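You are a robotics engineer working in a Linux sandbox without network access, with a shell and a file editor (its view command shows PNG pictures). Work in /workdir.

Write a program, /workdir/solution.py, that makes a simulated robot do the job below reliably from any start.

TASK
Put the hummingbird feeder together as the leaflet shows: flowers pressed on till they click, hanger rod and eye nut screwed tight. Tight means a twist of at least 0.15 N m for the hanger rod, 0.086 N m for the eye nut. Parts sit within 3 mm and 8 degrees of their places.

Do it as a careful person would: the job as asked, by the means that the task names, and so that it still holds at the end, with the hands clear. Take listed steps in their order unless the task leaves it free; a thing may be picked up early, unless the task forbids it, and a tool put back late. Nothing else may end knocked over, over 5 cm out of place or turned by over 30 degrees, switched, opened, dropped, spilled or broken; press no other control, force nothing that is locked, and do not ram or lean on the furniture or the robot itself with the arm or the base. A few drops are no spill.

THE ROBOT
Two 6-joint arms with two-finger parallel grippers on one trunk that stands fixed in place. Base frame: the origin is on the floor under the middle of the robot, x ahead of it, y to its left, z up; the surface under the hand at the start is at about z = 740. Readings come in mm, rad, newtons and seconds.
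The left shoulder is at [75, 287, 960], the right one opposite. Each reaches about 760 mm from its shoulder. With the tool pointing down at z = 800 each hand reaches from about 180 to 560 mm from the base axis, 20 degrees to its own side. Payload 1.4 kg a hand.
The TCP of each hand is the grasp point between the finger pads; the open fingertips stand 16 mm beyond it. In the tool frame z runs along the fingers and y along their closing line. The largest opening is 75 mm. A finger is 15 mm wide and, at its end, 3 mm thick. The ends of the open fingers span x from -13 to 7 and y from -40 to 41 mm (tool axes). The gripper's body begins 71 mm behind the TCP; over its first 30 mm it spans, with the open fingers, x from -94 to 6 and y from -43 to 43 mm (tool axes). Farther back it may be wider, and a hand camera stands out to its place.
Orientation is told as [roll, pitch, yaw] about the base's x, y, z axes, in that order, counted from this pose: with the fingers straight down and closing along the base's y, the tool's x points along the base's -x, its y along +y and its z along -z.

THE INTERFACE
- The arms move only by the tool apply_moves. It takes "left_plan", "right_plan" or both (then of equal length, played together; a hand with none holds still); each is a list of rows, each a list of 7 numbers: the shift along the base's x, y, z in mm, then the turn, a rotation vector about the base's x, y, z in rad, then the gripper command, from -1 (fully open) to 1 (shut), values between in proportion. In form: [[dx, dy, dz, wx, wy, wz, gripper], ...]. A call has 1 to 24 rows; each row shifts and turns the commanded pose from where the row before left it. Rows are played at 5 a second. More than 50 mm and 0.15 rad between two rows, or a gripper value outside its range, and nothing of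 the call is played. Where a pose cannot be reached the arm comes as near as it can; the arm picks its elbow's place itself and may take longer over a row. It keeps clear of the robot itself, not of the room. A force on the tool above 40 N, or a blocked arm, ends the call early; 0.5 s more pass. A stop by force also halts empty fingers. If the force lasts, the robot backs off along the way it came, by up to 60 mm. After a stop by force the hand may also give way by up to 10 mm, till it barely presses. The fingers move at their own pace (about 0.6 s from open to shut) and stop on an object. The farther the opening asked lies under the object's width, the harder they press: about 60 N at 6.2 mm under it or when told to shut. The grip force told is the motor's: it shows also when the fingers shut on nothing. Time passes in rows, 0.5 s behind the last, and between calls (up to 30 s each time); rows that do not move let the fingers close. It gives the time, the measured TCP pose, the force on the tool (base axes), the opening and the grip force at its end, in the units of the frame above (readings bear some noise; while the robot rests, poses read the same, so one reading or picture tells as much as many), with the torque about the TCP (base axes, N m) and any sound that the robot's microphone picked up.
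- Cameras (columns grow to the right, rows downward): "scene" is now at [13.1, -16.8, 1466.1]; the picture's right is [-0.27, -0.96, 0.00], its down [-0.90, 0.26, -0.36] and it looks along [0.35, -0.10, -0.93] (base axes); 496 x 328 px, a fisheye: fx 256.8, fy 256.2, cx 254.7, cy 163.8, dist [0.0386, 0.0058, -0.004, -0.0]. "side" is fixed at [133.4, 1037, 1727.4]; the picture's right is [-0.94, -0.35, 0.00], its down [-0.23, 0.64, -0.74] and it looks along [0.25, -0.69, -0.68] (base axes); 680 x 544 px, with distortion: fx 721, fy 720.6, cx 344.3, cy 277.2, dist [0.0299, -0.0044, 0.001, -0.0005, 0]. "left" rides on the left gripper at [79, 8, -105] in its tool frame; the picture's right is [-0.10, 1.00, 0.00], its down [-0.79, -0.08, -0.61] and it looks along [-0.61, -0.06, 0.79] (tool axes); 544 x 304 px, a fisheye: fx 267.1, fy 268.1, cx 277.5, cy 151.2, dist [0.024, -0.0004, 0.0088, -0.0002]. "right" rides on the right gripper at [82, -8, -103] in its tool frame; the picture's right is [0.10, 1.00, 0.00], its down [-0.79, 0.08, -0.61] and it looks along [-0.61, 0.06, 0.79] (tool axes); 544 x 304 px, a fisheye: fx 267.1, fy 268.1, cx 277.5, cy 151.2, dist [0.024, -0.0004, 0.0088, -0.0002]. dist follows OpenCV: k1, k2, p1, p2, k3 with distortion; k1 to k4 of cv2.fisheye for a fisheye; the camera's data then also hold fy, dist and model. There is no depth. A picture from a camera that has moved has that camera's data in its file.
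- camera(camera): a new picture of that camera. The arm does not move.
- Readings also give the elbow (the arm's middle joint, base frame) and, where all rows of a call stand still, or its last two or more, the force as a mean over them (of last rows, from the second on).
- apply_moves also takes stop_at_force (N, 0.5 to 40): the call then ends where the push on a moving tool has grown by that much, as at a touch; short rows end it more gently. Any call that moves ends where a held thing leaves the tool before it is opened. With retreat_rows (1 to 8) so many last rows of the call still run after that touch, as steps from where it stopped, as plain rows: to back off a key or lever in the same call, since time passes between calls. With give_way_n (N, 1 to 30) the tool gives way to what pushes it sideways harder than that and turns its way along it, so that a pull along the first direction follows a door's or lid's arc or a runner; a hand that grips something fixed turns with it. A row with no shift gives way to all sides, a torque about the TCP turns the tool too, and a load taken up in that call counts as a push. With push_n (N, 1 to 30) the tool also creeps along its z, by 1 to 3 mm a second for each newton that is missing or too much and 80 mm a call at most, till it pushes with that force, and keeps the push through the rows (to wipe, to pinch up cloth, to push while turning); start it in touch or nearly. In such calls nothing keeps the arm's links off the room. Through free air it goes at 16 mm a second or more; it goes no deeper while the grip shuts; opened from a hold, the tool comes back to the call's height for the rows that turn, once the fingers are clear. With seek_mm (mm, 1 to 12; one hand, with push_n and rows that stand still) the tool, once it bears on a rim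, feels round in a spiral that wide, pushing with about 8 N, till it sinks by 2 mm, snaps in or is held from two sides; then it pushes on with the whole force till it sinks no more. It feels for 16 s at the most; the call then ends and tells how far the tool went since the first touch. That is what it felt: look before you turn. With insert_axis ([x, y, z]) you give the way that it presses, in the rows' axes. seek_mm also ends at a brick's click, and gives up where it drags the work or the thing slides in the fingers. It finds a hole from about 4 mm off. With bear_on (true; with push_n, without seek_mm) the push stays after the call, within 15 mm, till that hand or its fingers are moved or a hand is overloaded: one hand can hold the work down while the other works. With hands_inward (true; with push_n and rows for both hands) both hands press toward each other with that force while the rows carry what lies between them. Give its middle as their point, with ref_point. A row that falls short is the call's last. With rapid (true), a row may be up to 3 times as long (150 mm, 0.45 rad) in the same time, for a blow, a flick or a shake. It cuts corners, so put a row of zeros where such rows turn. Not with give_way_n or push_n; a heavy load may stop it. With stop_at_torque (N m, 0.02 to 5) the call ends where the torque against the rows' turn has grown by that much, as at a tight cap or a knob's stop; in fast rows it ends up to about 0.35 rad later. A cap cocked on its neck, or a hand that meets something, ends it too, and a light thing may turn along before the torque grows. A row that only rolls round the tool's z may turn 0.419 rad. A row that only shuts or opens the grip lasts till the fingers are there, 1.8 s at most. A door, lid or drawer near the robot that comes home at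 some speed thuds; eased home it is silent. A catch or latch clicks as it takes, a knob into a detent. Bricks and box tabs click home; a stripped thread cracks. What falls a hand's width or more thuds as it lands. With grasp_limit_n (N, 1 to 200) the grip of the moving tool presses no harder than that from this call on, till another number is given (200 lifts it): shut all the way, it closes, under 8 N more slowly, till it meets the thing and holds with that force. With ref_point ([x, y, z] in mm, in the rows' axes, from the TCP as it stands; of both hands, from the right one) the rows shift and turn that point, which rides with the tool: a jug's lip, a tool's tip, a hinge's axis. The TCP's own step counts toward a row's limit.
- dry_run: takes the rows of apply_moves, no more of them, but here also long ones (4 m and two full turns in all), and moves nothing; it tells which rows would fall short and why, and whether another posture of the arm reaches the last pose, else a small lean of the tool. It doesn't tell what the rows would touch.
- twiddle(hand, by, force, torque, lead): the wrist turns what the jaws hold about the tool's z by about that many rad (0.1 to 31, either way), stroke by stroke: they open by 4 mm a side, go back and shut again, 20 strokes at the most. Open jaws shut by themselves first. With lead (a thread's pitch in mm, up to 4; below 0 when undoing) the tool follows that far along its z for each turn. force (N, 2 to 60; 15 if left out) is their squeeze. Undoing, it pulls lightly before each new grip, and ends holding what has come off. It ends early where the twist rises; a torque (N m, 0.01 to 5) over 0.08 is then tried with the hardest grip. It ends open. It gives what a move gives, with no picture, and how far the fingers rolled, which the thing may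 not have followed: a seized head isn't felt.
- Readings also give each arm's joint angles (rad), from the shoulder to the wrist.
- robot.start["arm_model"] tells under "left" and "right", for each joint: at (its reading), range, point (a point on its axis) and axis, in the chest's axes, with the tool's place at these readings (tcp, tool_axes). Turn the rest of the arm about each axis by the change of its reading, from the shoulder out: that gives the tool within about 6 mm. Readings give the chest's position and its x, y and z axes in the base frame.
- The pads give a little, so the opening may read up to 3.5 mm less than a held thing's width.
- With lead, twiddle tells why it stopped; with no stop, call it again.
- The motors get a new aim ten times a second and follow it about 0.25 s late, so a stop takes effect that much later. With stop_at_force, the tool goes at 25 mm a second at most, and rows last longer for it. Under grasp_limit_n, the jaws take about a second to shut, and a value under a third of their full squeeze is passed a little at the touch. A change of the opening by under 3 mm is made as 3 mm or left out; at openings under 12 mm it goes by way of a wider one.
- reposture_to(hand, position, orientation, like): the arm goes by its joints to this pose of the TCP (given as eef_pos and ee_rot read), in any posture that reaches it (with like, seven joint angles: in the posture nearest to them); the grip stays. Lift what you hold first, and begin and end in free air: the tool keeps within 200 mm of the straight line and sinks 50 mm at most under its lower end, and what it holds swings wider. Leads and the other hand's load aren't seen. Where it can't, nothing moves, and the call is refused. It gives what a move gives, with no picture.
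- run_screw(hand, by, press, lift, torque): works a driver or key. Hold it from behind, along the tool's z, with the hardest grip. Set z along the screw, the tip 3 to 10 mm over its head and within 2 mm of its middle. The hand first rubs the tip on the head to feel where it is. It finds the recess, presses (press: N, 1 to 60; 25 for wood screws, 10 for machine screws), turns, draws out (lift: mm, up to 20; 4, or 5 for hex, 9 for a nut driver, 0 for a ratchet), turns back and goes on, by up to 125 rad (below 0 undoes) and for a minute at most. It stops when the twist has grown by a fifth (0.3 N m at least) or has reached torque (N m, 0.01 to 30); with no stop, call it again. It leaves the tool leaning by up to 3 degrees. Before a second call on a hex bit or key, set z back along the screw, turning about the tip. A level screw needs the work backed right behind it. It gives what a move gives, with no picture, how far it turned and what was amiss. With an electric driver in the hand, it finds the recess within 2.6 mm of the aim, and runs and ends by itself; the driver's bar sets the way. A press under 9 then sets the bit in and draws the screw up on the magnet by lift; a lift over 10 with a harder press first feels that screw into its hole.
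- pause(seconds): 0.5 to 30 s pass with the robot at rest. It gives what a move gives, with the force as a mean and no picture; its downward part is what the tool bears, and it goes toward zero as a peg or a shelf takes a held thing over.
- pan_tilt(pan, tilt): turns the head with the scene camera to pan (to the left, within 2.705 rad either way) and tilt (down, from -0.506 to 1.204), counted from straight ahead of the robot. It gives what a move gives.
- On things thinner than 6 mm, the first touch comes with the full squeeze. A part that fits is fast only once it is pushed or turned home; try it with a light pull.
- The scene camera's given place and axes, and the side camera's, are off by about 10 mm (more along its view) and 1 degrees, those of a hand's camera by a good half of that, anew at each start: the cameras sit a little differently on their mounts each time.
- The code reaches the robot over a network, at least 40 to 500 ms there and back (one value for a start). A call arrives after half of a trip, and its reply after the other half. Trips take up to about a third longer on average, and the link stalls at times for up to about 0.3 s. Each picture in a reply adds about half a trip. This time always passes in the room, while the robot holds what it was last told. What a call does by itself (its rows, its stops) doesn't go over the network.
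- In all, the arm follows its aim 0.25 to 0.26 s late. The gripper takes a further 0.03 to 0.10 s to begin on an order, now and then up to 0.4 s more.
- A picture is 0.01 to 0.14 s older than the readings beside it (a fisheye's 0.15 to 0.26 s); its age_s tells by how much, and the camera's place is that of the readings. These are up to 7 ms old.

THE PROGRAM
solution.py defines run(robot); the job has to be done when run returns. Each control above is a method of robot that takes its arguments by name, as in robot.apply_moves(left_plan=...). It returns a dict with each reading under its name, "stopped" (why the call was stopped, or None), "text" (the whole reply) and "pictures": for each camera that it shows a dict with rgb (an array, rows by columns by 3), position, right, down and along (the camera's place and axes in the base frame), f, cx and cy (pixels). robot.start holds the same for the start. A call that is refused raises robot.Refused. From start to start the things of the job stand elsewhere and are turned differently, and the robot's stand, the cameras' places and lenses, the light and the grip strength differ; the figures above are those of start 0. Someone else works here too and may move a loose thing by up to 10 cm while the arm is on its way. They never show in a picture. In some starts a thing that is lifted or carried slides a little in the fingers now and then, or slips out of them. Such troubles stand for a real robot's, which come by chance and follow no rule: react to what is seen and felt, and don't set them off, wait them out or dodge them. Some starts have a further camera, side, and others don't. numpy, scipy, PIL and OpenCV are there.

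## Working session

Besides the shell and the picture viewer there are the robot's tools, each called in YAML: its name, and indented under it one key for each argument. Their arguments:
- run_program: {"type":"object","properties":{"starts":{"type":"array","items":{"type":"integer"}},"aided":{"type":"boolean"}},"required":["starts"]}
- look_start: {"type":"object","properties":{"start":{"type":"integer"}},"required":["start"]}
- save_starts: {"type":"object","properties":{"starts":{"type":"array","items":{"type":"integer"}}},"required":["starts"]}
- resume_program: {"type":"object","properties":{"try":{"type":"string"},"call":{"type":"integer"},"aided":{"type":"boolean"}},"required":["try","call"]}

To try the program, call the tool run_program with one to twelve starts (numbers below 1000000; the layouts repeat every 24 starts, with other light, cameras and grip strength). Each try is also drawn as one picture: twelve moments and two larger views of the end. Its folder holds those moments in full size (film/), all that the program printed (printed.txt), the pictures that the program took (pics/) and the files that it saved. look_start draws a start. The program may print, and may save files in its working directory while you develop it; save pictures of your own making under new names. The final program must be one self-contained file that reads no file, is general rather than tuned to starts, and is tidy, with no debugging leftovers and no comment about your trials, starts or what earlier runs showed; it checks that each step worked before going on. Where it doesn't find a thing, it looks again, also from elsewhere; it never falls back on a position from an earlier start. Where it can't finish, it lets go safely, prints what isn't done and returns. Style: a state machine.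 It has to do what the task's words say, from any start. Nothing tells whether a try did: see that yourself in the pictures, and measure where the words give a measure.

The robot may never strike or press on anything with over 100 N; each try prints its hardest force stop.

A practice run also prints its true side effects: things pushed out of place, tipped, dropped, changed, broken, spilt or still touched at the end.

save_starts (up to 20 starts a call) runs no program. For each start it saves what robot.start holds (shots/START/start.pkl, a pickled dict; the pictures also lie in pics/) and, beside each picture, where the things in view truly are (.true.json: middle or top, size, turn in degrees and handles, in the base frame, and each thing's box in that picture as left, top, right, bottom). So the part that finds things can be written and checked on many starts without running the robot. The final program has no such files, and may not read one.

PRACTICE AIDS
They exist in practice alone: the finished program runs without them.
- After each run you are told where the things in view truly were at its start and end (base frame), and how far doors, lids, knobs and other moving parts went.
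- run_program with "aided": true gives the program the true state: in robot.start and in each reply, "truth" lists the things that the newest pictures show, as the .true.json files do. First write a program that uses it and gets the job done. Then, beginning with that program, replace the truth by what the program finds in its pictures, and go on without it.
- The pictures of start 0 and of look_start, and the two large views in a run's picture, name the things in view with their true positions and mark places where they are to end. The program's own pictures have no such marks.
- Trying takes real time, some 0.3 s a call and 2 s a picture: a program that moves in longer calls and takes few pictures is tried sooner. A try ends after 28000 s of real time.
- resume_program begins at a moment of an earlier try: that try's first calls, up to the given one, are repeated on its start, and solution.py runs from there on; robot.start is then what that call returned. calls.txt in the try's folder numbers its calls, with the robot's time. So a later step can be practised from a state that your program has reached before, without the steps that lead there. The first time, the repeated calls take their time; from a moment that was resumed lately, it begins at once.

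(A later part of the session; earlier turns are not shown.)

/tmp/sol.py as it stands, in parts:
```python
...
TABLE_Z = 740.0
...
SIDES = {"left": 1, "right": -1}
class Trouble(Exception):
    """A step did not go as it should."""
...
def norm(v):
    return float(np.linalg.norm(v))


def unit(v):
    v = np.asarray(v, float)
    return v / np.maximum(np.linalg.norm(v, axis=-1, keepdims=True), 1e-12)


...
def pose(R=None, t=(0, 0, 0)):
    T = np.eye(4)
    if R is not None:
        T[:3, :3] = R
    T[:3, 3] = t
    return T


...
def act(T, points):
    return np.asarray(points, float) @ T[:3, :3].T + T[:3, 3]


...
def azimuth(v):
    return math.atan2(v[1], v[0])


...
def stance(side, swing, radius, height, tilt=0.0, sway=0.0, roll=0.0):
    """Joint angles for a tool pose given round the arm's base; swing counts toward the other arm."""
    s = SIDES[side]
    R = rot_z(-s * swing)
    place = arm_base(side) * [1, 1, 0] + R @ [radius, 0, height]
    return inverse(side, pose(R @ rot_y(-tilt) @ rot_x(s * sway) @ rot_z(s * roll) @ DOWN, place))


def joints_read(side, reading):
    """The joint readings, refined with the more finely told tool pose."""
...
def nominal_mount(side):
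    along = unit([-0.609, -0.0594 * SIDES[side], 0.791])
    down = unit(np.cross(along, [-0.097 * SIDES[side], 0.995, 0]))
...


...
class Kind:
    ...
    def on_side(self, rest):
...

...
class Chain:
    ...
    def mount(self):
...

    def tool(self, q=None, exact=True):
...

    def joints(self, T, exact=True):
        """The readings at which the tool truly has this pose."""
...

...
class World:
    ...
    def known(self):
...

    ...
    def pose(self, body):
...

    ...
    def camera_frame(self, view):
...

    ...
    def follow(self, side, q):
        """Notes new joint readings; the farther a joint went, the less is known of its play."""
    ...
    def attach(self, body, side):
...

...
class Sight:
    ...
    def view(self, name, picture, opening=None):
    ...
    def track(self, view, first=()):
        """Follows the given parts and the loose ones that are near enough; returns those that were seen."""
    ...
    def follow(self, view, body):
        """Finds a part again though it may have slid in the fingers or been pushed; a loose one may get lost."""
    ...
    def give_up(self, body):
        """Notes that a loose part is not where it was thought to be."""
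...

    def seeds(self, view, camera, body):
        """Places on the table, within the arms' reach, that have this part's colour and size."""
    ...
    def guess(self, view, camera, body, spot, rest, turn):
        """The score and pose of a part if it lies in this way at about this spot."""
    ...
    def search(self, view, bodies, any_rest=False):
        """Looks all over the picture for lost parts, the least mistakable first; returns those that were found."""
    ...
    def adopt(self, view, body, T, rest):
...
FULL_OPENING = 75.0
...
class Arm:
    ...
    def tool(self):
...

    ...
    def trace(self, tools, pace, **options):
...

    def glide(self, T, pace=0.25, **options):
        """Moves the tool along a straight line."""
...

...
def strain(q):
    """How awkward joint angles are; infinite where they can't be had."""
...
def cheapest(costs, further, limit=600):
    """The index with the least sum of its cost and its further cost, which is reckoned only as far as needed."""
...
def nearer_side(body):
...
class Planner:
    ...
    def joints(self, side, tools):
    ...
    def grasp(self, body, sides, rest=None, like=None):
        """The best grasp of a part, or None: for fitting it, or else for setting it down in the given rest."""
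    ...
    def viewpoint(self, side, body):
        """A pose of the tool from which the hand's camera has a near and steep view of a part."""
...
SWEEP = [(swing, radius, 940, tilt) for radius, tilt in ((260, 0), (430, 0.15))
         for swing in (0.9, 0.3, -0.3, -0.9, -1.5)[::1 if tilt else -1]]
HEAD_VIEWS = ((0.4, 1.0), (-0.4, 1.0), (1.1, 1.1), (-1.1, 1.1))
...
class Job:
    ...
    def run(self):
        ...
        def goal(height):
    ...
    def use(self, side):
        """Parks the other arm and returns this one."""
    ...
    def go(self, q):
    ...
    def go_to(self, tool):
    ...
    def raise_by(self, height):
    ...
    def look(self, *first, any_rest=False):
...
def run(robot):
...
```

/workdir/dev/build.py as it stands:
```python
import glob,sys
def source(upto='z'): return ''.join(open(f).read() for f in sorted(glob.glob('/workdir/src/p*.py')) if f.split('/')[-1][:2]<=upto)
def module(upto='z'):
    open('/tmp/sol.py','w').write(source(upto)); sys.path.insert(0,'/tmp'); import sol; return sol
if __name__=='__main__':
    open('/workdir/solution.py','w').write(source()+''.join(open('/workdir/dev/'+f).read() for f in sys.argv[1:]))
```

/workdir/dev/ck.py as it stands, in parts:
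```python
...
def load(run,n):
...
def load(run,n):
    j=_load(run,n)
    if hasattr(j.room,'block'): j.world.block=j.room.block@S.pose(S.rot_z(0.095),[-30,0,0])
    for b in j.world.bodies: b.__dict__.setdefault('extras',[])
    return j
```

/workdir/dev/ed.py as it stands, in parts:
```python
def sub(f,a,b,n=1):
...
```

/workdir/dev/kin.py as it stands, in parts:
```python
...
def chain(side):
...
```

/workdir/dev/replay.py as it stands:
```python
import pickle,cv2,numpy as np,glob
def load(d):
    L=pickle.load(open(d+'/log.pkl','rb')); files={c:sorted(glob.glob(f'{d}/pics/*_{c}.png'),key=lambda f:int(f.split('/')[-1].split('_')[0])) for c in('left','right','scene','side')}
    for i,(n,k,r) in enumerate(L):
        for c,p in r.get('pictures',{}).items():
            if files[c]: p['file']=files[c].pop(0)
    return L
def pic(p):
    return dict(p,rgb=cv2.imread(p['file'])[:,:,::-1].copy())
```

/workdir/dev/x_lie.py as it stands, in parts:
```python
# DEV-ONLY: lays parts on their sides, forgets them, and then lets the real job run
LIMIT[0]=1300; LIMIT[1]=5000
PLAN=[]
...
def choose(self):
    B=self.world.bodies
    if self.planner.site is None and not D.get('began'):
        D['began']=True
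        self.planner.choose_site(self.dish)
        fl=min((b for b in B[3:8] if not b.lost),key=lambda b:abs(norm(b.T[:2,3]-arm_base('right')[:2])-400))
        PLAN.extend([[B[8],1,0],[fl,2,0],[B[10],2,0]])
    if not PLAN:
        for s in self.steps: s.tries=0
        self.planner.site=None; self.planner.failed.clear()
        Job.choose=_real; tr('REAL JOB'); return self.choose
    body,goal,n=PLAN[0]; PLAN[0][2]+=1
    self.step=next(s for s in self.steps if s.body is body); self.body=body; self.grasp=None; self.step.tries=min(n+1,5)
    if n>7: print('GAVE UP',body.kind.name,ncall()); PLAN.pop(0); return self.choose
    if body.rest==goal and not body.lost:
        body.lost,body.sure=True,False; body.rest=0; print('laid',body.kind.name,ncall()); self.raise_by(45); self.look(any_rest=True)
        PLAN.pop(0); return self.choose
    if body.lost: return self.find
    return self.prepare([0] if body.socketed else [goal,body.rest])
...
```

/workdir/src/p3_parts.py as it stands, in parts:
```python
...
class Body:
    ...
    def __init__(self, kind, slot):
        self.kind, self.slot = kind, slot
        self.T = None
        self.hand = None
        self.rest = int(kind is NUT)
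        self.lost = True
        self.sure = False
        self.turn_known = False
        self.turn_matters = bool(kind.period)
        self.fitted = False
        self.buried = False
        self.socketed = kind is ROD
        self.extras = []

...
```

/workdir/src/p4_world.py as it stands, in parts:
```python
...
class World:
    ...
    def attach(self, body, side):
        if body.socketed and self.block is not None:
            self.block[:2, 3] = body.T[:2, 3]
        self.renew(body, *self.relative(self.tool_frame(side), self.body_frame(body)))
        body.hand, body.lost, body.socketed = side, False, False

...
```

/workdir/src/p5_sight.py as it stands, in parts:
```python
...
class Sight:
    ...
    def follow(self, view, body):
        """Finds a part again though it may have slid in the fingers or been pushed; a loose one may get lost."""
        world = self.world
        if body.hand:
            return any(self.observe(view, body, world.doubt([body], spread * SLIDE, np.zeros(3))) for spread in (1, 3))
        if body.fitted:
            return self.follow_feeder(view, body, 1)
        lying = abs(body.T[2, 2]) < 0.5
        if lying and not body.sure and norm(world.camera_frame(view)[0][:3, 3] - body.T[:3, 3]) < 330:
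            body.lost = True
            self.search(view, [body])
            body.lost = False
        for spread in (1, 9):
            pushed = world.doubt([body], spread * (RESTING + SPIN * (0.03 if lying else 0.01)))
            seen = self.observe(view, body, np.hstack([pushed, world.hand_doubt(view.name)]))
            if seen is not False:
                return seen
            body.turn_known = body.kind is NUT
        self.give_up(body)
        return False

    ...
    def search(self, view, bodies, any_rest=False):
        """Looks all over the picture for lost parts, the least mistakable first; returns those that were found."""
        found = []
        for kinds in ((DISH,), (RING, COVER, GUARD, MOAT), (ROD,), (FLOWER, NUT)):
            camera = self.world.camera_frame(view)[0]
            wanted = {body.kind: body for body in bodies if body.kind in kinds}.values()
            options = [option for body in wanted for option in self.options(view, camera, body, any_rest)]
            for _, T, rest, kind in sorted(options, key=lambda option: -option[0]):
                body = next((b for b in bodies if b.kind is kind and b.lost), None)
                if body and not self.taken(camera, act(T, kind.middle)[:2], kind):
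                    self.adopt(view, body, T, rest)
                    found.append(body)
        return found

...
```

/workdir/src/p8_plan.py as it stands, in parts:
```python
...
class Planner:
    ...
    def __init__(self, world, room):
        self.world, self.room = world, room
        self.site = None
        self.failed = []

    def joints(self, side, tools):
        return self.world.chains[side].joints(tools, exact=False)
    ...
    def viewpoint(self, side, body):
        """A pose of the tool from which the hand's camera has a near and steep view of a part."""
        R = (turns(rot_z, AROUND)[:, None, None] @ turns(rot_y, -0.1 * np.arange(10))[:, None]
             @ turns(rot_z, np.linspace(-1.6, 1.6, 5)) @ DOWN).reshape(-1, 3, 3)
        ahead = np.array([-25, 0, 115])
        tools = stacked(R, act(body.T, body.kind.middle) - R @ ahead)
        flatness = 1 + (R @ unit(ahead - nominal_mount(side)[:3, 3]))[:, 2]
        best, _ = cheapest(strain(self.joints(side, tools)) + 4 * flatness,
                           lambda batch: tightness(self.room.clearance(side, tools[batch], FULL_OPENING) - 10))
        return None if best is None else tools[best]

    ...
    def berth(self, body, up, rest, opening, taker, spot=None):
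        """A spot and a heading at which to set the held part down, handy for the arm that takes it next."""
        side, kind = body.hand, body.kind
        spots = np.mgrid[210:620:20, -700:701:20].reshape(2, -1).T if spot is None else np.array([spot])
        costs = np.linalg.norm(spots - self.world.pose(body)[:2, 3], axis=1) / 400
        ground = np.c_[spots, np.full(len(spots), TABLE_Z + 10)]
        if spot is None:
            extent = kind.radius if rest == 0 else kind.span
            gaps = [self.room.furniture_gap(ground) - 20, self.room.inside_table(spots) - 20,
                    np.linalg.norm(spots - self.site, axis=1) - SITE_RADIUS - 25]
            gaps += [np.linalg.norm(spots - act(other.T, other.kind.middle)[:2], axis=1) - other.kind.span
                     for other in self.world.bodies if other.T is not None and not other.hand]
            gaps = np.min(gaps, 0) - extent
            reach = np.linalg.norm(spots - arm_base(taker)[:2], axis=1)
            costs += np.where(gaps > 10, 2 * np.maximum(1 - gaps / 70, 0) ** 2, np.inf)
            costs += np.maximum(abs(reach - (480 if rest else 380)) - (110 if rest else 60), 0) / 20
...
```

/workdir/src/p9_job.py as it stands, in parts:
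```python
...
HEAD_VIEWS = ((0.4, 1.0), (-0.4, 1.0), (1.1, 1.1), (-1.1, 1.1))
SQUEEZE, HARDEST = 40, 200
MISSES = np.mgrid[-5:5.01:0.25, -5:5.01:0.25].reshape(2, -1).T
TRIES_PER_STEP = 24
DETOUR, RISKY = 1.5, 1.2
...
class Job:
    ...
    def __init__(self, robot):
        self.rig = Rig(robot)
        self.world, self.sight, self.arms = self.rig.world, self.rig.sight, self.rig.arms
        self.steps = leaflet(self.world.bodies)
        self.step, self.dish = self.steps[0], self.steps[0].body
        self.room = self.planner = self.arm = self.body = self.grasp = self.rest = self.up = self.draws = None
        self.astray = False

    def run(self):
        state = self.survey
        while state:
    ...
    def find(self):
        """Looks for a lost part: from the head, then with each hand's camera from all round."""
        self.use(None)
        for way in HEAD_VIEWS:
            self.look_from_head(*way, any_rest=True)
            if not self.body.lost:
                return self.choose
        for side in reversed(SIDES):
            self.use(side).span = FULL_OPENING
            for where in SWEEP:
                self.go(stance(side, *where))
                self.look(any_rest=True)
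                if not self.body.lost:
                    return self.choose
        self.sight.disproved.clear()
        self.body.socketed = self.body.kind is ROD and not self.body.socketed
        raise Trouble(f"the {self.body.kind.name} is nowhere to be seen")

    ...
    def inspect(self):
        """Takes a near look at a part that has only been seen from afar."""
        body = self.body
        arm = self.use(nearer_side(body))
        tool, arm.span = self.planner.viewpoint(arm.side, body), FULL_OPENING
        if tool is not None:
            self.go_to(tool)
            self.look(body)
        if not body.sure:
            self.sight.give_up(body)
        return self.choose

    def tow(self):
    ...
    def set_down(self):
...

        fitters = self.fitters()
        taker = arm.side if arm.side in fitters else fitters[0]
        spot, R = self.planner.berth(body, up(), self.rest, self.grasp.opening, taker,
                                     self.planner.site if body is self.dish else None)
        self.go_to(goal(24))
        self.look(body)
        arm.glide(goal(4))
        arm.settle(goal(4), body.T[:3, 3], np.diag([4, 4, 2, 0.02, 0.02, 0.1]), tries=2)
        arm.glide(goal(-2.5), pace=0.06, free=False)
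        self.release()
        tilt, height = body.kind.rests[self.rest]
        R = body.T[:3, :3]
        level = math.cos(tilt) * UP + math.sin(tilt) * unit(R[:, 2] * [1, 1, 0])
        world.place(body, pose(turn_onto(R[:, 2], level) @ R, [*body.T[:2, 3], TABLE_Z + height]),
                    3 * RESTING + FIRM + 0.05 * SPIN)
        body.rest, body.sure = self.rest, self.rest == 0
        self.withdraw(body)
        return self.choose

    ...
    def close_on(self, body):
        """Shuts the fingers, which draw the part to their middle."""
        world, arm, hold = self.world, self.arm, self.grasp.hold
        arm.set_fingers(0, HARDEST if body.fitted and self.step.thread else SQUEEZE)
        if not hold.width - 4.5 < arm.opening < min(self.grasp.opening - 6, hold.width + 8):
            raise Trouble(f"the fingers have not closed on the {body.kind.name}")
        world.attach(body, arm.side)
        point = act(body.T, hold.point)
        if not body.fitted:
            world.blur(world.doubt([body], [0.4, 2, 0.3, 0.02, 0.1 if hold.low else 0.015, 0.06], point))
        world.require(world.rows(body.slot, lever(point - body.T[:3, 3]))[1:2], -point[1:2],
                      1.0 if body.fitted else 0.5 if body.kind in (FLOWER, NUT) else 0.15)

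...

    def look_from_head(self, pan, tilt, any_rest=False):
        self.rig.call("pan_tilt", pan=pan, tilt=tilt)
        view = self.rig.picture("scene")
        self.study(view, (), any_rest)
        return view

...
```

```bash
cd /workdir && grep -B14 -A6 "!!.*left the tool" runs/036_start18/trace.txt | grep -v -E "glide|settled" | cut -c1-130; cat > dev/restsc.py <<'EOF'
# usage: restsc.py bodyidx run[:from:to] ... : score of each rest in the picture just before each PICK's approach
import sys,os,re; sys.path.insert(0,'/workdir/dev')
from ck import *
import replay
k=int(sys.argv[1]); nm={10:'moat',8:'rod',11:'nut'}.get(k,f'flow{k-2}')
for a in sys.argv[2:]:
    run,*rg=a.split(':'); lo,hi=map(int,rg) if rg else (0,9999)
    T=open(f'/workdir/runs/{run}/trace.txt').read(); L=replay.load('/workdir/runs/'+run)
    ns=[int(m) for m in re.findall(rf'^ *(\d+) (?:PICK|INSPECT) {nm} ',T,re.M) if lo<=int(m)<=hi and os.path.exists(f'/workdir/runs/{run}/ck/{int(m)}.pkl')]
    o=[]
    for n in ns[:4 if rg else 1]:
        j=load(run,n); b=j.world.bodies[k]
        for i in range(n+1,len(L)):
            name,kw,r=L[i]
            if name=='camera': break
            j.rig.reading=r
            for x in S.SIDES: j.world.follow(x,S.joints_read(x,r))
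        (c,p),=r['pictures'].items(); v=j.sight.view(c,replay.pic(p),j.arms[c].opening); j.sight.track(v,[b]); cam=j.world.camera_frame(v)[0]
        at=S.act(b.T,b.kind.middle)[:2]; b.lost=True; b.turn_known=b.kind is S.NUT
        s=[s for s in j.sight.seeds(v,cam,b) if S.norm(s-at)<45]
        o.append(f'r{b.rest}:'+('/'.join('%.2f'%max(j.sight.guess(v,cam,b,s[0],rest,q*S.PI/6)[0] for q in range(12 if b.kind.on_side(rest) else 6 if b.kind is S.NUT else 1)) for rest in range(len(b.kind.rests))) if s else 'noseed'))
    print(run[9:],*o,end=' | ')
print()
EOF
R=$(ls runs | grep ^034); python dev/restsc.py 10 $R; python dev/restsc.py 10 035_start7:480:510 035_start8:450:620 035_start22:450:620;  python dev/restsc.py 4 $R; python dev/restsc.py 11 $R
```

```text
 182 LEAVE ring t=389 
 183   fingers 21.3 20.9 0.1 rel -1.40 0.82 h 23.54 tilt -3 5
 185   look left 0.1s ring:0.87/219/0.8 dish:0.81/71/1.5 +4   rel -0.82 -0.53 h 24.06 tilt -2 3
 185 PICK cove t=394 right rest None hold [ 0.  0. 16.] lean 0.00 cant 0.00 cost 0.0 
 189   look right 0.5s cove:0.94/80/1.4 +5   
 192   look right 0.2s cove:0.92/75/1.4 +5   
 194   look right 0.1s cove:0.91/77/1.3 +5   
 198   fingers 0.0 22.8 36.1 
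 200   look right 0.1s cove:0.92/77/0.4 +5  inhand [ 1.   0.  25.3] [    6.5     2.1 -1000. ] 
 200 FIT cove t=424 
 201    !! [] stopped in row 8 (right hand): the held thing left the tool; the commanded pose is now the measured one
 202 TROUBLE Trouble('stopped in row 8 (right hand): the held thing left the tool; the commanded pose is now the measured one')
 202 RECOVER cove t=428 
 204   fingers 37.8 38.0 0.0 
 206   look right 0.4s  +3   
 206 PICK cove t=435 right rest None hold [ 0.  0. 16.] lean 0.00 cant 0.00 cost 0.1 
--
 455 LEAVE flow1 t=930 
 456   fingers 40.0 39.6 0.1 rel -0.27 0.23 h 8.43 tilt -4 6
 458   look right 0.1s cove:0.85/136/1.3 flow1:0.77/78/0.8 +2   rel -0.09 0.01 h 7.81 tilt -2 1
 458 PICK rod t=935 left rest 0 hold [ 0.  0. 14.] lean 0.92 cant 0.00 cost 3.4 
 463   look left 0.0s rod:0.78/198/0.9 +2   
 466   look left 0.1s rod:0.70/215/0.8 +2   
 468   look left 0.0s rod:0.79/176/2.0 +2   
 472   fingers 0.0 25.1 37.3 
 474   look left 0.0s rod:0.80/115/0.6 +2  inhand [-9.1 -0.2 19.3] [ 679.1   11.7 -733.9] 
 474 SET_DOWN rod t=967 
 474   berth [350 480] [-5.1  4.5 -7.3]
 476    !! [] stopped in row 9 (left hand): the held thing left the tool; the commanded pose is now the measured one
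 477 TROUBLE Trouble('stopped in row 9 (left hand): the held thing left the tool; the commanded pose is now the measured one')
 477 RECOVER rod t=977 
 479   fingers 40.0 40.0 0.0 
 481   look left 0.7s  +1   
 481 PICK rod t=983 left rest 0 hold [ 0.  0. 14.] lean 0.92 cant 0.00 cost 4.1 
265 r0:0.82/0.56/0.44 | 267 | 273 r0:0.88/0.65/0.59 | 274 r0:noseed | 275 r0:0.82/0.60/0.60 | 278 r0:0.85/0.61/0.55 | 280 r0:0.88/0.65/0.57 | 282 r0:0.66/0.62/0.38 | 7 r1:0.71/0.87/0.61 r1:0.21/0.33/0.22 r1:0.74/0.89/0.59 r1:0.23/0.36/0.25 | 8 r2:0.15/0.19/0.47 r2:0.48/0.48/0.88 r1:0.70/0.91/0.59 r1:0.08/0.10/0.12 | 265 r0:0.69/0.48/0.63 | 267 r0:0.76/0.59/0.66 | 273 r0:0.48/0.25/0.38 | 274 r0:0.45/0.42/0.42 | 275 r0:0.54/0.37/0.45 | 278 r0:0.54/0.44/0.45 | 280 r0:0.75/0.59/0.61 | 282 r0:0.40/0.25/0.36 | 283 r0:0.75/0.64/0.67 | 284 r0:0.50/0.37/0.41 | 285 r0:0.53/0.25/0.46 | 286 r0:0.76/0.60/0.64 | 
265 r1:0.40/0.81 | 267 | 273 r1:0.32/0.46 | 274 r1:0.54/0.79 | 275 r1:0.28/0.80 | 278 r1:0.48/0.82 | 280 r1:0.35/0.42 | 282 r1:0.50/0.79 | 283 r1:0.35/0.39 | 284 r1:0.46/0.80 | 285 r1:0.27/0.80 | 286 r1:0.55/0.79 | Traceback (most recent call last):
  File "/workdir/dev/restsc.py", line 18, in <module>
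    (c,p),=r['pictures'].items(); v=j.sight.view(c,replay.pic(p),j.arms[c].opening); j.sight.track(v,[b]); cam=j.world.camera_frame(v)[0]
                                                                 ~~~~~~^^^
KeyError: 'scene'
Traceback (most recent call last):
  File "/workdir/dev/restsc.py", line 18, in <module>
    (c,p),=r['pictures'].items(); v=j.sight.view(c,replay.pic(p),j.arms[c].opening); j.sight.track(v,[b]); cam=j.world.camera_frame(v)[0]
                                                                 ~~~~~~^^^
KeyError: 'scene'
```

```bash
cd /workdir && python - <<'EOF'
import glob,re,numpy as np
Z=[];F=[]
for f in sorted(glob.glob('runs/03[3-6]_*/trace.txt')):
    st=None
    for l in open(f):
        m=re.match(r' *(\d+) ([A-Z_]+) ?(\w*)',l)
        if m: st=m.group(2); part=m.group(3)
        elif st=='SET_DOWN':
            if 'settled' in l: Z.append((float(re.search(r'\[(.*?)\]',l).group(1).split()[2]),f[5:-10],l.split()[0],part))
            if 'glide' in l: F.append((float(re.findall(r'\[(.*?)\]',l)[-1].split(',')[2]),f[5:-10],l.split()[0],part))
Z.sort();F.sort(); print(len(Z),Z[:5],Z[-2:]); print(F[-5:])
EOF
cat dev/ed.py
```

```text
337 [(-10.4, '036_start4', '427', 'flow5'), (-6.3, '034_start282', '714', 'nut'), (-5.5, '036_start16', '855', 'nut'), (-5.2, '035_start13', '470', 'moat'), (-4.0, '033_start263', '565', 'nut')] [(3.8, '036_start12', '79', 'rod'), (4.3, '034_start283', '335', 'rod')]
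[(6.9, '036_start16', '276', 'flow4'), (7.2, '034_start265', '348', 'rod'), (7.2, '036_start18', '766', 'moat'), (11.9, '034_start282', '77', 'ring'), (19.1, '036_start4', '428', 'flow5')]
def sub(f,a,b,n=1):
    f='/workdir/'+(f if '/' in f else 'src/'+[x for x in __import__('os').listdir('/workdir/src') if x.startswith(f)][0])
    s=open(f).read(); assert s.count(a)>=1,(f,a); assert n==0 or s.count(a)==1,('many',f,a); open(f,'w').write(s.replace(a,b))
```

```bash
cd /workdir && cp -r src bak/src_036 && python - <<'EOF'
import sys; sys.path.insert(0,'dev')
from ed import sub
sub('p9','''SQUEEZE, HARDEST = 40, 200
''','''SEARCH = [(None, way) for way in HEAD_VIEWS] + [(side, where) for side in reversed(SIDES) for where in SWEEP]
SQUEEZE, HARDEST = 40, 200
''')
sub('p9','TRIES_PER_STEP = 24','TRIES_PER_STEP = 32')
sub('p9','''        self.astray = False

    def run''','''        self.astray = False
        self.search = iter(SEARCH)

    def run''')
sub('p9','''        """Looks for a lost part: from the head, then with each hand's camera from all round."""
        self.use(None)
        for way in HEAD_VIEWS:
            self.look_from_head(*way, any_rest=True)
            if not self.body.lost:
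                return self.choose
        for side in reversed(SIDES):
            self.use(side).span = FULL_OPENING
            for where in SWEEP:
                self.go(stance(side, *where))
                self.look(any_rest=True)
                if not self.body.lost:
                    return self.choose
        self.sight.disproved.clear()
''','''        """Goes on with the search for a lost part: from the head, then with each hand's camera from all round.

        If that is in vain, it may have been taken for another part that has only been seen from afar.
        """
        for side, where in self.search:
            if self.use(side):
                self.arm.span = FULL_OPENING
                self.go(stance(side, *where))
                self.look(any_rest=True)
            else:
                self.look_from_head(*where, any_rest=True)
            if not self.body.lost:
                return self.choose
        self.search = iter(SEARCH)
        for other in self.world.known():
            if not other.sure:
                self.look_closely(other, any_rest=True)
            if not self.body.lost:
                return self.choose
        self.sight.disproved.clear()
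''')
sub('p9','''        body = self.body
        arm = self.use(nearer_side(body))
        tool, arm.span = self.planner.viewpoint(arm.side, body), FULL_OPENING
        if tool is not None:
            self.go_to(tool)
            self.look(body)
        if not body.sure:
            self.sight.give_up(body)
        return self.choose
''','''        self.look_closely(self.body)
        return self.choose
''')
sub('p9','''    def look_from_head(self''','''    def look_closely(self, body, any_rest=False):
        arm = self.use(nearer_side(body))
        tool, arm.span = self.planner.viewpoint(arm.side, body), FULL_OPENING
        if tool is not None:
            self.go_to(tool)
            self.look(body, any_rest=any_rest)
        if not body.sure:
            self.sight.give_up(body)
            self.planner.shunned.append((arm.tool() @ arm.chain.mount())[:3, 3])

    def look_from_head(self''')
sub('p9','''tries=2)
        arm.glide(goal(-2.5)''','''tries=2)
        if arm.tool()[2, 3] > goal(12)[2, 3]:
            self.planner.shunned.append([*spot, TABLE_Z])
            raise Trouble(f"something is in the way of the {body.kind.name}")
        arm.glide(goal(-2.5)''')
sub('p9','''        self.planner.failed.clear()
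''','''        self.planner.failed, self.planner.shunned = [], []
''')
sub('p9','''        world.attach(body, arm.side)
''','''        world.attach(body, arm.side)
        self.search = iter(SEARCH)
''')
sub('p8','''        self.failed = []

''','''        self.failed, self.shunned = [], []

    def aversion(self, points):
        """A cost for being near the places from which a look, or at which a setting down, has failed."""
        return sum(2 * np.exp(-((points - place) ** 2).sum(-1) / 70 ** 2) for place in self.shunned)

''')
sub('p8','''        best, _ = cheapest(strain(self.joints(side, tools)) + 4 * flatness,
''','''        cameras = (tools @ nominal_mount(side))[:, :3, 3]
        best, _ = cheapest(strain(self.joints(side, tools)) + 4 * flatness + self.aversion(cameras),
''')
sub('p8','''        costs = np.linalg.norm(spots - self.world.pose(body)[:2, 3], axis=1) / 400
        ground = np.c_[spots, np.full(len(spots), TABLE_Z + 10)]
''','''        ground = np.c_[spots, np.full(len(spots), TABLE_Z + 10)]
        costs = np.linalg.norm(spots - self.world.pose(body)[:2, 3], axis=1) / 400 + self.aversion(ground)
''')
sub('p3','''        self.sure = False
''','''        self.sure = False
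        self.tumbled = False
''')
sub('p4','body.hand, body.lost, body.socketed = side, False, False','body.hand, body.lost, body.socketed, body.tumbled = side, False, False, False')
sub('p5','''        lying = abs(body.T[2, 2]) < 0.5
        if lying and not body.sure and norm(world.camera_frame(view)[0][:3, 3] - body.T[:3, 3]) < 330:
            body.lost = True
            self.search(view, [body])
''','''        lying, near = abs(body.T[2, 2]) < 0.5, norm(world.camera_frame(view)[0][:3, 3] - body.T[:3, 3]) < 330
        if (lying or body.tumbled) and near and not body.sure:
            body.lost = True
            self.search(view, [body], body.tumbled)
''')
sub('p5','''                    self.adopt(view, body, T, rest)
''','''                    self.adopt(view, body, T, rest)
                    body.tumbled |= any_rest and len(kind.rests) > 1
''')
EOF
python - <<'EOF'
s=open('/workdir/dev/x_lie.py').read()
s=s.replace("self.raise_by(45); self.look(any_rest=True)\n        PLAN.pop(0); return self.choose","self.arm and (self.raise_by(45), self.look(any_rest=True))\n        PLAN.pop(0); return self.choose")
open('/workdir/dev/x_lie.py','w').write(s)
s=open('/workdir/dev/ck.py').read()
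s=s.replace("b.__dict__.setdefault('extras',[])","b.__dict__.setdefault('extras',[]); b.__dict__.setdefault('tumbled',False)\n    j.__dict__.setdefault('search',iter(S.SEARCH)); j.planner and j.planner.__dict__.setdefault('shunned',[])")
open('/workdir/dev/ck.py','w').write(s)
EOF
python dev/build.py && python dev/lint.py; python - <<'EOF'
import sys; sys.path.insert(0,'/workdir/dev')
from ck import *
j=load('036_start4',902); b=j.world.bodies[10]
for k in range(4):
    t=j.planner.viewpoint('right',b); c=(t@S.nominal_mount('right'))[:3,3]; print(c, S.unit(c-b.T[:3,3])*10); j.planner.shunned.append(c)
EOF
```

```text
unused ['_', '__init__']
[ 300.8 -388.   971.1] [-4.3  1.3  8.9]
[ 396.  -310.5  968.8] [-0.2  4.7  8.8]
[ 334.1 -513.1  965.8] [-2.8 -4.   8.7]
[ 492.4 -361.2  968.8] [4.  2.5 8.8]
```

```bash
cd /workdir && sed -i 's/LIMIT\[0\]=1300; LIMIT\[1\]=5000/LIMIT[0]=1500; LIMIT[1]=5500/' dev/x_lie.py && python dev/build.py trace.py x_lie.py && cp -r src bak/src_037
```

```text
(no output)
```

run_program:
  starts: [4,0,12,21,10,19]

```text
start 4: the program ran to its end; ended at 1614 s after 851 calls; force stops 0; side effects: none; picture: runs/037_start4/film.png
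truly, at the start (base frame, mm): nectar dish middle [426.0, -44.0, 776.0], turned -91.0 degrees; perch ring middle [369.0, 199.0, 750.0], turned -176.0 degrees; feeder cover middle [500.0, -243.0, 752.0], turned -2.0 degrees; rain guard middle [345.0, 438.0, 757.0], turned -6.0 degrees; ant moat middle [392.0, -449.0, 752.0], turned -11.0 degrees; feeding flower middle [541.0, -107.0, 749.0], turned -51.0 degrees; feeding flower middle [345.0, -237.0, 749.0], turned 157.0 degrees; feeding flower middle [619.0, -37.0, 749.0], turned 176.0 degrees; feeding flower middle [629.0, -92.0, 749.0], turned -1.0 degrees; feeding flower middle [421.0, -354.0, 749.0], turned -5.0 degrees; hanger rod middle [568.0, 225.0, 797.0], turned -65.0 degrees; eye nut middle [603.0, 393.0, 748.0], turned -64.0 degrees; drilled block middle [580.0, 198.0, 746.0], turned -65.0 degrees
truly, at the end (base frame, mm): nectar dish middle [291.0, 3.0, 776.0], turned -171.0 degrees; perch ring middle [291.0, 3.0, 774.0], turned 88.0 degrees; feeder cover middle [290.0, 3.0, 788.0], turned -58.0 degrees; rain guard middle [291.0, 3.0, 853.0], turned -129.0 degrees; ant moat middle [291.0, 3.0, 881.0], turned -35.0 degrees; feeding flower middle [334.0, 0.0, 794.0], turned -52.0 degrees; feeding flower middle [301.0, -40.0, 794.0], turned 157.0 degrees; feeding flower middle [307.0, 44.0, 794.0], turned 130.0 degrees; feeding flower middle [257.0, 32.0, 794.0], turned -151.0 degrees; feeding flower middle [253.0, -20.0, 794.0], turned -130.0 degrees; hanger rod middle [291.0, 3.0, 852.0], turned -10.0 degrees; eye nut middle [291.0, 3.0, 918.0], turned -37.0 degrees
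Trouble: stopped in row 8 (left hand): the held thing left the tool; the commanded pose is now the measured one.
laid hanger rod 59
laid flower 86
laid ant moat 96
The feeder is put together.
real 1957s cpu 54s

start 0: the program ran to its end; ended at 1889 s after 988 calls; force stops 0; side effects: none; picture: runs/037_start0/film.png
truly, at the start (base frame, mm): nectar dish middle [528.0, -49.0, 776.0], turned -84.0 degrees; perch ring middle [460.0, 187.0, 750.0], turned -101.0 degrees; feeder cover middle [519.0, -503.0, 752.0], turned 17.0 degrees; rain guard middle [398.0, 409.0, 757.0], turned 158.0 degrees; ant moat middle [481.0, -171.0, 752.0], turned 84.0 degrees; feeding flower middle [400.0, -182.0, 749.0], turned 77.0 degrees; feeding flower middle [460.0, -284.0, 749.0], turned 69.0 degrees; feeding flower middle [537.0, -340.0, 749.0], turned -39.0 degrees; feeding flower middle [379.0, -302.0, 749.0], turned 66.0 degrees; feeding flower middle [697.0, -261.0, 749.0], turned 22.0 degrees; hanger rod middle [659.0, 346.0, 797.0], turned -86.0 degrees; eye nut middle [539.0, 400.0, 748.0], turned 129.0 degrees
truly, at the end (base frame, mm): nectar dish middle [309.0, 0.0, 776.0], turned -139.0 degrees; perch ring middle [310.0, 1.0, 774.0], turned 161.0 degrees; feeder cover middle [308.0, 1.0, 788.0], turned -58.0 degrees; rain guard middle [309.0, 1.0, 853.0], turned 104.0 degrees; ant moat middle [309.0, 0.0, 881.0], turned -21.0 degrees; feeding flower middle [319.0, -42.0, 794.0], turned 69.0 degrees; feeding flower middle [271.0, -23.0, 794.0], turned -25.0 degrees; feeding flower middle [325.0, 41.0, 794.0], turned -54.0 degrees; feeding flower middle [274.0, 29.0, 794.0], turned -21.0 degrees; hanger rod middle [309.0, 0.0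, 852.0], turned 142.0 degrees; eye nut middle [309.0, 0.0, 918.0], turned 12.0 degrees
Trouble: the hanger rod is not to be seen where it should be.
Trouble: the hanger rod is not to be seen where it should be.
laid hanger rod 132
laid flower 155
Trouble: the ant moat is not to be seen where it should be.
Trouble: no place to set the ant moat down.
Trouble: no place to set the ant moat down.
laid ant moat 238
Trouble: the flower is not to be seen where it should be.
The feeder is put together.
real 2209s cpu 70s

start 12: the program ran to its end; ended at 2125 s after 977 calls; force stops 0; side effects: none; picture: runs/037_start12/film.png
truly, at the start (base frame, mm): nectar dish middle [452.0, 81.0, 776.0], turned -91.0 degrees; perch ring middle [502.0, 276.0, 750.0], turned -92.0 degrees; feeder cover middle [489.0, -115.0, 752.0], turned -75.0 degrees; rain guard middle [432.0, 522.0, 757.0], turned 32.0 degrees; ant moat middle [660.0, -126.0, 752.0], turned 49.0 degrees; feeding flower middle [564.0, 7.0, 749.0], turned 86.0 degrees; feeding flower middle [299.0, 3.0, 749.0], turned -99.0 degrees; feeding flower middle [400.0, -402.0, 749.0], turned -84.0 degrees; feeding flower middle [555.0, -376.0, 749.0], turned 48.0 degrees; feeding flower middle [337.0, -176.0, 749.0], turned -118.0 degrees; hanger rod middle [620.0, 503.0, 797.0], turned -94.0 degrees; eye nut middle [686.0, 330.0, 748.0], turned -111.0 degrees
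truly, at the end (base frame, mm): nectar dish middle [303.0, 0.0, 776.0], turned 162.0 degrees; perch ring middle [304.0, 0.0, 774.0], turned 161.0 degrees; feeder cover middle [303.0, 0.0, 788.0], turned -133.0 degrees; rain guard middle [303.0, 0.0, 853.0], turned -72.0 degrees; ant moat middle [303.0, -1.0, 881.0], turned 40.0 degrees; feeding flower middle [347.0, -5.0, 794.0], turned 23.0 degrees; feeding flower middle [264.0, -21.0, 794.0], turned 134.0 degrees; feeding flower middle [322.0, 40.0, 794.0], turned -35.0 degrees; feeding flower middle [271.0, 31.0, 794.0], turned -42.0 degrees; feeding flower middle [311.0, -43.0, 794.0], turned -137.0 degrees; hanger rod middle [303.0, 0.0, 852.0], turned -65.0 degrees; eye nut middle [303.0, 0.0, 918.0], turned 171.0 degrees
Trouble: the hanger rod is not to be seen where it should be.
Trouble: the hanger rod is not to be seen where it should be.
Trouble: the hanger rod is not to be seen where it should be.
Trouble: the hanger rod is not to be seen where it should be.
laid hanger rod 176
laid flower 208
laid ant moat 235
The feeder is put together.
real 2455s cpu 71s

start 21: the program ran to its end; ended at 1763 s after 894 calls; force stops 0; side effects: none; picture: runs/037_start21/film.png
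truly, at the start (base frame, mm): nectar dish middle [470.0, 110.0, 776.0], turned -94.0 degrees; perch ring middle [388.0, 344.0, 750.0], turned -93.0 degrees; feeder cover middle [246.0, 12.0, 752.0], turned -3.0 degrees; rain guard middle [470.0, 558.0, 757.0], turned 116.0 degrees; ant moat middle [402.0, -395.0, 752.0], turned 26.0 degrees; feeding flower middle [762.0, -144.0, 749.0], turned -28.0 degrees; feeding flower middle [352.0, -6.0, 749.0], turned 51.0 degrees; feeding flower middle [603.0, -199.0, 749.0], turned -27.0 degrees; feeding flower middle [528.0, -249.0, 749.0], turned -161.0 degrees; feeding flower middle [498.0, -144.0, 749.0], turned -64.0 degrees; hanger rod middle [638.0, 499.0, 797.0], turned -54.0 degrees; eye nut middle [647.0, 324.0, 748.0], turned -134.0 degrees
truly, at the end (base frame, mm): nectar dish middle [310.0, -3.0, 776.0], turned -153.0 degrees; perch ring middle [310.0, -2.0, 774.0], turned -171.0 degrees; feeder cover middle [309.0, -3.0, 788.0], turned -50.0 degrees; rain guard middle [309.0, -2.0, 853.0], turned 5.0 degrees; ant moat middle [309.0, -2.0, 881.0], turned 13.0 degrees; feeding flower middle [276.0, -32.0, 794.0], turned -82.0 degrees; feeding flower middle [326.0, -44.0, 794.0], turned 38.0 degrees; feeding flower middle [272.0, 20.0, 794.0], turned 19.0 degrees; feeding flower middle [320.0, 40.0, 794.0], turned -150.0 degrees; feeding flower middle [353.0, 0.0, 794.0], turned 15.0 degrees; hanger rod middle [310.0, -3.0, 852.0], turned -73.0 degrees; eye nut middle [310.0, -3.0, 918.0], turned -164.0 degrees
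laid hanger rod 83
laid flower 107
Trouble: the ant moat is not to be seen where it should be.
laid ant moat 120
Trouble: the flower is not to be seen where it should be.
The feeder is put together.
real 2137s cpu 66s

start 10: the program ran to its end; ended at 2107 s after 920 calls; force stops 0; side effects: none; picture: runs/037_start10/film.png
truly, at the start (base frame, mm): nectar dish middle [420.0, 99.0, 776.0], turned -9.0 degrees; perch ring middle [534.0, 304.0, 750.0], turned -94.0 degrees; feeder cover middle [411.0, -78.0, 752.0], turned 95.0 degrees; rain guard middle [387.0, 523.0, 757.0], turned 171.0 degrees; ant moat middle [641.0, 72.0, 752.0], turned -92.0 degrees; feeding flower middle [503.0, -217.0, 749.0], turned -39.0 degrees; feeding flower middle [569.0, -84.0, 749.0], turned -160.0 degrees; feeding flower middle [479.0, -400.0, 749.0], turned -120.0 degrees; feeding flower middle [354.0, -206.0, 749.0], turned -8.0 degrees; feeding flower middle [518.0, -273.0, 749.0], turned -40.0 degrees; hanger rod middle [764.0, 403.0, 797.0], turned -97.0 degrees; eye nut middle [583.0, 467.0, 748.0], turned 122.0 degrees
truly, at the end (base frame, mm): nectar dish middle [293.0, 93.0, 776.0], turned -112.0 degrees; perch ring middle [294.0, 93.0, 774.0], turned 144.0 degrees; feeder cover middle [293.0, 93.0, 788.0], turned 10.0 degrees; rain guard middle [293.0, 93.0, 853.0], turned 51.0 degrees; ant moat middle [293.0, 93.0, 881.0], turned 113.0 degrees; feeding flower middle [313.0, 133.0, 794.0], turned -76.0 degrees; feeding flower middle [337.0, 87.0, 794.0], turned 76.0 degrees; feeding flower middle [254.0, 73.0, 794.0], turned 29.0 degrees; feeding flower middle [301.0, 50.0, 794.0], turned -10.0 degrees; feeding flower middle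 [262.0, 124.0, 794.0], turned -90.0 degrees; hanger rod middle [293.0, 93.0, 852.0], turned 43.0 degrees; eye nut middle [293.0, 93.0, 918.0], turned -168.0 degrees
Trouble: the hanger rod is not to be seen where it should be.
laid hanger rod 91
laid flower 119
laid ant moat 153
The feeder is put together.
real 2421s cpu 59s

start 19: the program ran to its end; ended at 2195 s after 949 calls; force stops 0; side effects: none; picture: runs/037_start19/film.png
truly, at the start (base frame, mm): nectar dish middle [418.0, -261.0, 776.0], turned -134.0 degrees; perch ring middle [543.0, -103.0, 750.0], turned -133.0 degrees; feeder cover middle [288.0, -362.0, 752.0], turned 51.0 degrees; rain guard middle [617.0, 110.0, 757.0], turned -50.0 degrees; ant moat middle [144.0, -607.0, 752.0], turned -116.0 degrees; feeding flower middle [224.0, -464.0, 749.0], turned -130.0 degrees; feeding flower middle [433.0, -420.0, 749.0], turned 116.0 degrees; feeding flower middle [244.0, -518.0, 749.0], turned 129.0 degrees; feeding flower middle [59.0, -636.0, 749.0], turned -28.0 degrees; feeding flower middle [427.0, -672.0, 749.0], turned -170.0 degrees; hanger rod middle [772.0, -153.0, 797.0], turned -118.0 degrees; eye nut middle [567.0, -324.0, 748.0], turned -126.0 degrees
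truly, at the end (base frame, mm): nectar dish middle [342.0, 15.0, 776.0], turned -167.0 degrees; perch ring middle [341.0, 14.0, 774.0], turned 146.0 degrees; feeder cover middle [342.0, 15.0, 788.0], turned 39.0 degrees; rain guard middle [342.0, 15.0, 853.0], turned 151.0 degrees; ant moat middle [342.0, 15.0, 881.0], turned -27.0 degrees; feeding flower middle [383.0, 31.0, 794.0], turned -124.0 degrees; feeding flower middle [370.0, -19.0, 794.0], turned -86.0 degrees; feeding flower middle [340.0, 59.0, 794.0], turned 180.0 degrees; feeding flower middle [318.0, -21.0, 794.0], turned 34.0 degrees; feeding flower middle [300.0, 27.0, 794.0], turned 46.0 degrees; hanger rod middle [342.0, 15.0, 852.0], turned -146.0 degrees; eye nut middle [342.0, 15.0, 918.0], turned -67.0 degrees
laid hanger rod 86
laid flower 113
laid ant moat 194
Trouble: the flower can't be fitted as it is held.
The feeder is put together.
real 2514s cpu 72s
```

```bash
cd /workdir; for s in 0 12 10; do echo == $s; grep -B6 -m2 "TROUBLE.*hanger rod" runs/037_start$s/trace.txt | grep -v -E "glide|settled" | cut -c1-135; done; echo == 19; grep -B11 -A8 "TROUBLE.*fitted" runs/037_start19/trace.txt | grep -v -E "glide|settled" | cut -c1-135
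```

```text
== 0
  68   look left 0.0s rod:0.85/49/1.1 +3   
  70   fingers 0.0 5.0 36.8 
  72   look left 0.0s  +2  inhand [-47.8   0.9  73.2] [ 612.4  -11.7 -790.5] 
  72 TROUBLE Trouble('the hanger rod is not to be seen where it should be')
--
  91   look left 0.0s rod:0.76/42/1.0 +4   
  92   fingers 0.0 5.0 35.4 
  94   look left 0.0s  +3  inhand [-46.9   0.2  73.9] [ 606.6   -2.2 -795. ] 
  94 TROUBLE Trouble('the hanger rod is not to be seen where it should be')
== 12
  67   look left 0.1s rod:0.74/38/0.8 +2   
  71   fingers 0.0 5.1 33.9 
  73   look left 0.0s  +1  inhand [-48.    0.3  74.6] [ 602.6   -3.2 -798. ] 
  73 TROUBLE Trouble('the hanger rod is not to be seen where it should be')
--
  91   look left 0.1s rod:0.29/42/0.2X +2 lost rod  
  94   fingers 0.0 5.1 33.6 
  96   look left 0.0s  +3  inhand [-46.5  -1.   75.4] [ 598.6   12.4 -800.9] 
  96 TROUBLE Trouble('the hanger rod is not to be seen where it should be')
== 10
  56   fingers 33.7 34.2 0.1 
  58   look left 0.1s rod:0.80/234/0.8 +4   
  58 PICK rod t=123 left rest 1 hold [ 0.  0. 80.] lean 0.65 cant 0.00 cost 2.0 
  62   look left 0.1s rod:0.49/51/2.1 +3   
  65   look left 0.1s rod:0.50/55/1.0X +2 lost rod  
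  65 TROUBLE Trouble('the hanger rod is not to be seen where it should be')
== 19
 412 PICK flow5 t=891 right rest None hold [ 0.   0.  17.5] lean 0.00 cant 0.00 cost 0.1 
 414   look right 0.5s flow5:0.46/68/1.3 +3   
 416   look right 0.1s flow5:0.71/80/1.1 +2   
 419   look right 0.0s flow5:0.76/93/1.0 +3   
 421   look right 0.1s flow5:0.71/91/1.2 +3   
 424   fingers 0.0 25.4 32.2 
 426   look right 0.1s flow5:0.68/54/0.5 +3  inhand [-14.7   0.   11.3] [ 958.2    5.9 -285.9] 
 426 FIT flow5 t=916 
 426 TROUBLE Trouble("the flower can't be fitted as it is held")
 426 RECOVER flow5 t=916 
 428 SET_DOWN flow5 t=921 
 428   berth [ 430 -600] [ -0.  -0. -10.]
 430   look right 0.1s flow5:0.69/55/0.4 +3  inhand [-14.8  -0.   11.4] [ 959.2    8.7 -282.5] 
 435   fingers 40.0 39.4 0.1 
```

```bash
cd /workdir && python - <<'EOF'
import sys; sys.path.insert(0,'dev')
from ed import sub
sub('p9','''        body, arm = self.body, self.use(self.grasp.side)
        for _ in range(4):''','''        body, arm, lay = self.body, self.use(self.grasp.side), self.body.rest
        for _ in range(4):''')
sub('p9','''            if grasp is None:
                return self.choose''','''            if grasp is None or body.rest != lay:
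                return self.choose''')
EOF
grep -l -i "crack" runs/03*/trace.txt | wc -l; grep -h -o "heard: [a-z, ]*" runs/03[2-7]*/trace.txt | sort | uniq -c; sed -n 17,33p runs/036_start10/trace.txt | cut -c1-140; python - <<'EOF'
import sys,os; sys.path.insert(0,'/workdir/dev')
from ck import *
for n in sorted(int(f[:-4]) for f in os.listdir('/workdir/runs/036_start10/ck'))[:5]:
    j=load('036_start10',n); b=j.world.bodies[8]; print(n,j.world.pose(b)[:3,3],j.world.block[:2,3],np.degrees(S.azimuth(j.world.block[:,0])).round())
EOF
```

```text
0
    233 heard: snap
      1 heard: thud
  31 INSPECT rod t=62 
  33   look left 0.4s rod:0.89/122/4.7 +3   
  33 PICK rod t=69 left rest 0 hold [ 0.   0.  50.7] lean 1.00 cant 0.00 cost 3.1 
  35   look left 0.0s rod:0.84/217/1.8 +1   
  38   look left 0.1s rod:0.79/258/1.5 +1   
  39   glide [-2.  -0.4 -1.3]  [-9.3, -1.4, 1.2]
  40   look left 0.0s rod:0.70/251/1.3 +1   
  48   settled [-1.9  0.1  0.5 -7.2 19.6 -3.4] 
  49   fingers 0.0 19.0 32.1 
  50   glide [ 4.9  0.7 25.2]  [0.1, 0.1, -4.0]
  51   look left 0.0s rod:0.65/212/1.1 +1  inhand [43.7 -1.4 23.8] [-866.2   27.  -498.9] 
  51 SET_DOWN rod t=103 
  51   berth [450 420] [ 8.   3.2 -5. ]
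  54   look left 0.1s rod:0.84/260/1.4 +3  inhand [41.9 -1.7 26.3] [-870.   32. -492.] 
  57   settled [  2.2  -0.    3.2   4.3 -12.1  -0.9] 
  58   glide [-1.  -1.  -1.4]  [-0.7, -0.2, 3.0]
  59   fingers 33.7 33.8 0.2 
51 [758.4 399.  748.3] [765.9 401.4] -98.0
76 [450.5 422.5 759.6] [765.9 401.4] -98.0
105 [321.4 676.1 754.8] [765.9 401.4] -98.0
137 [ 474.4 -406.4  754.8] [765.9 401.4] -98.0
148 [ 474.5 -406.6  754.9] [765.9 401.4] -98.0
```

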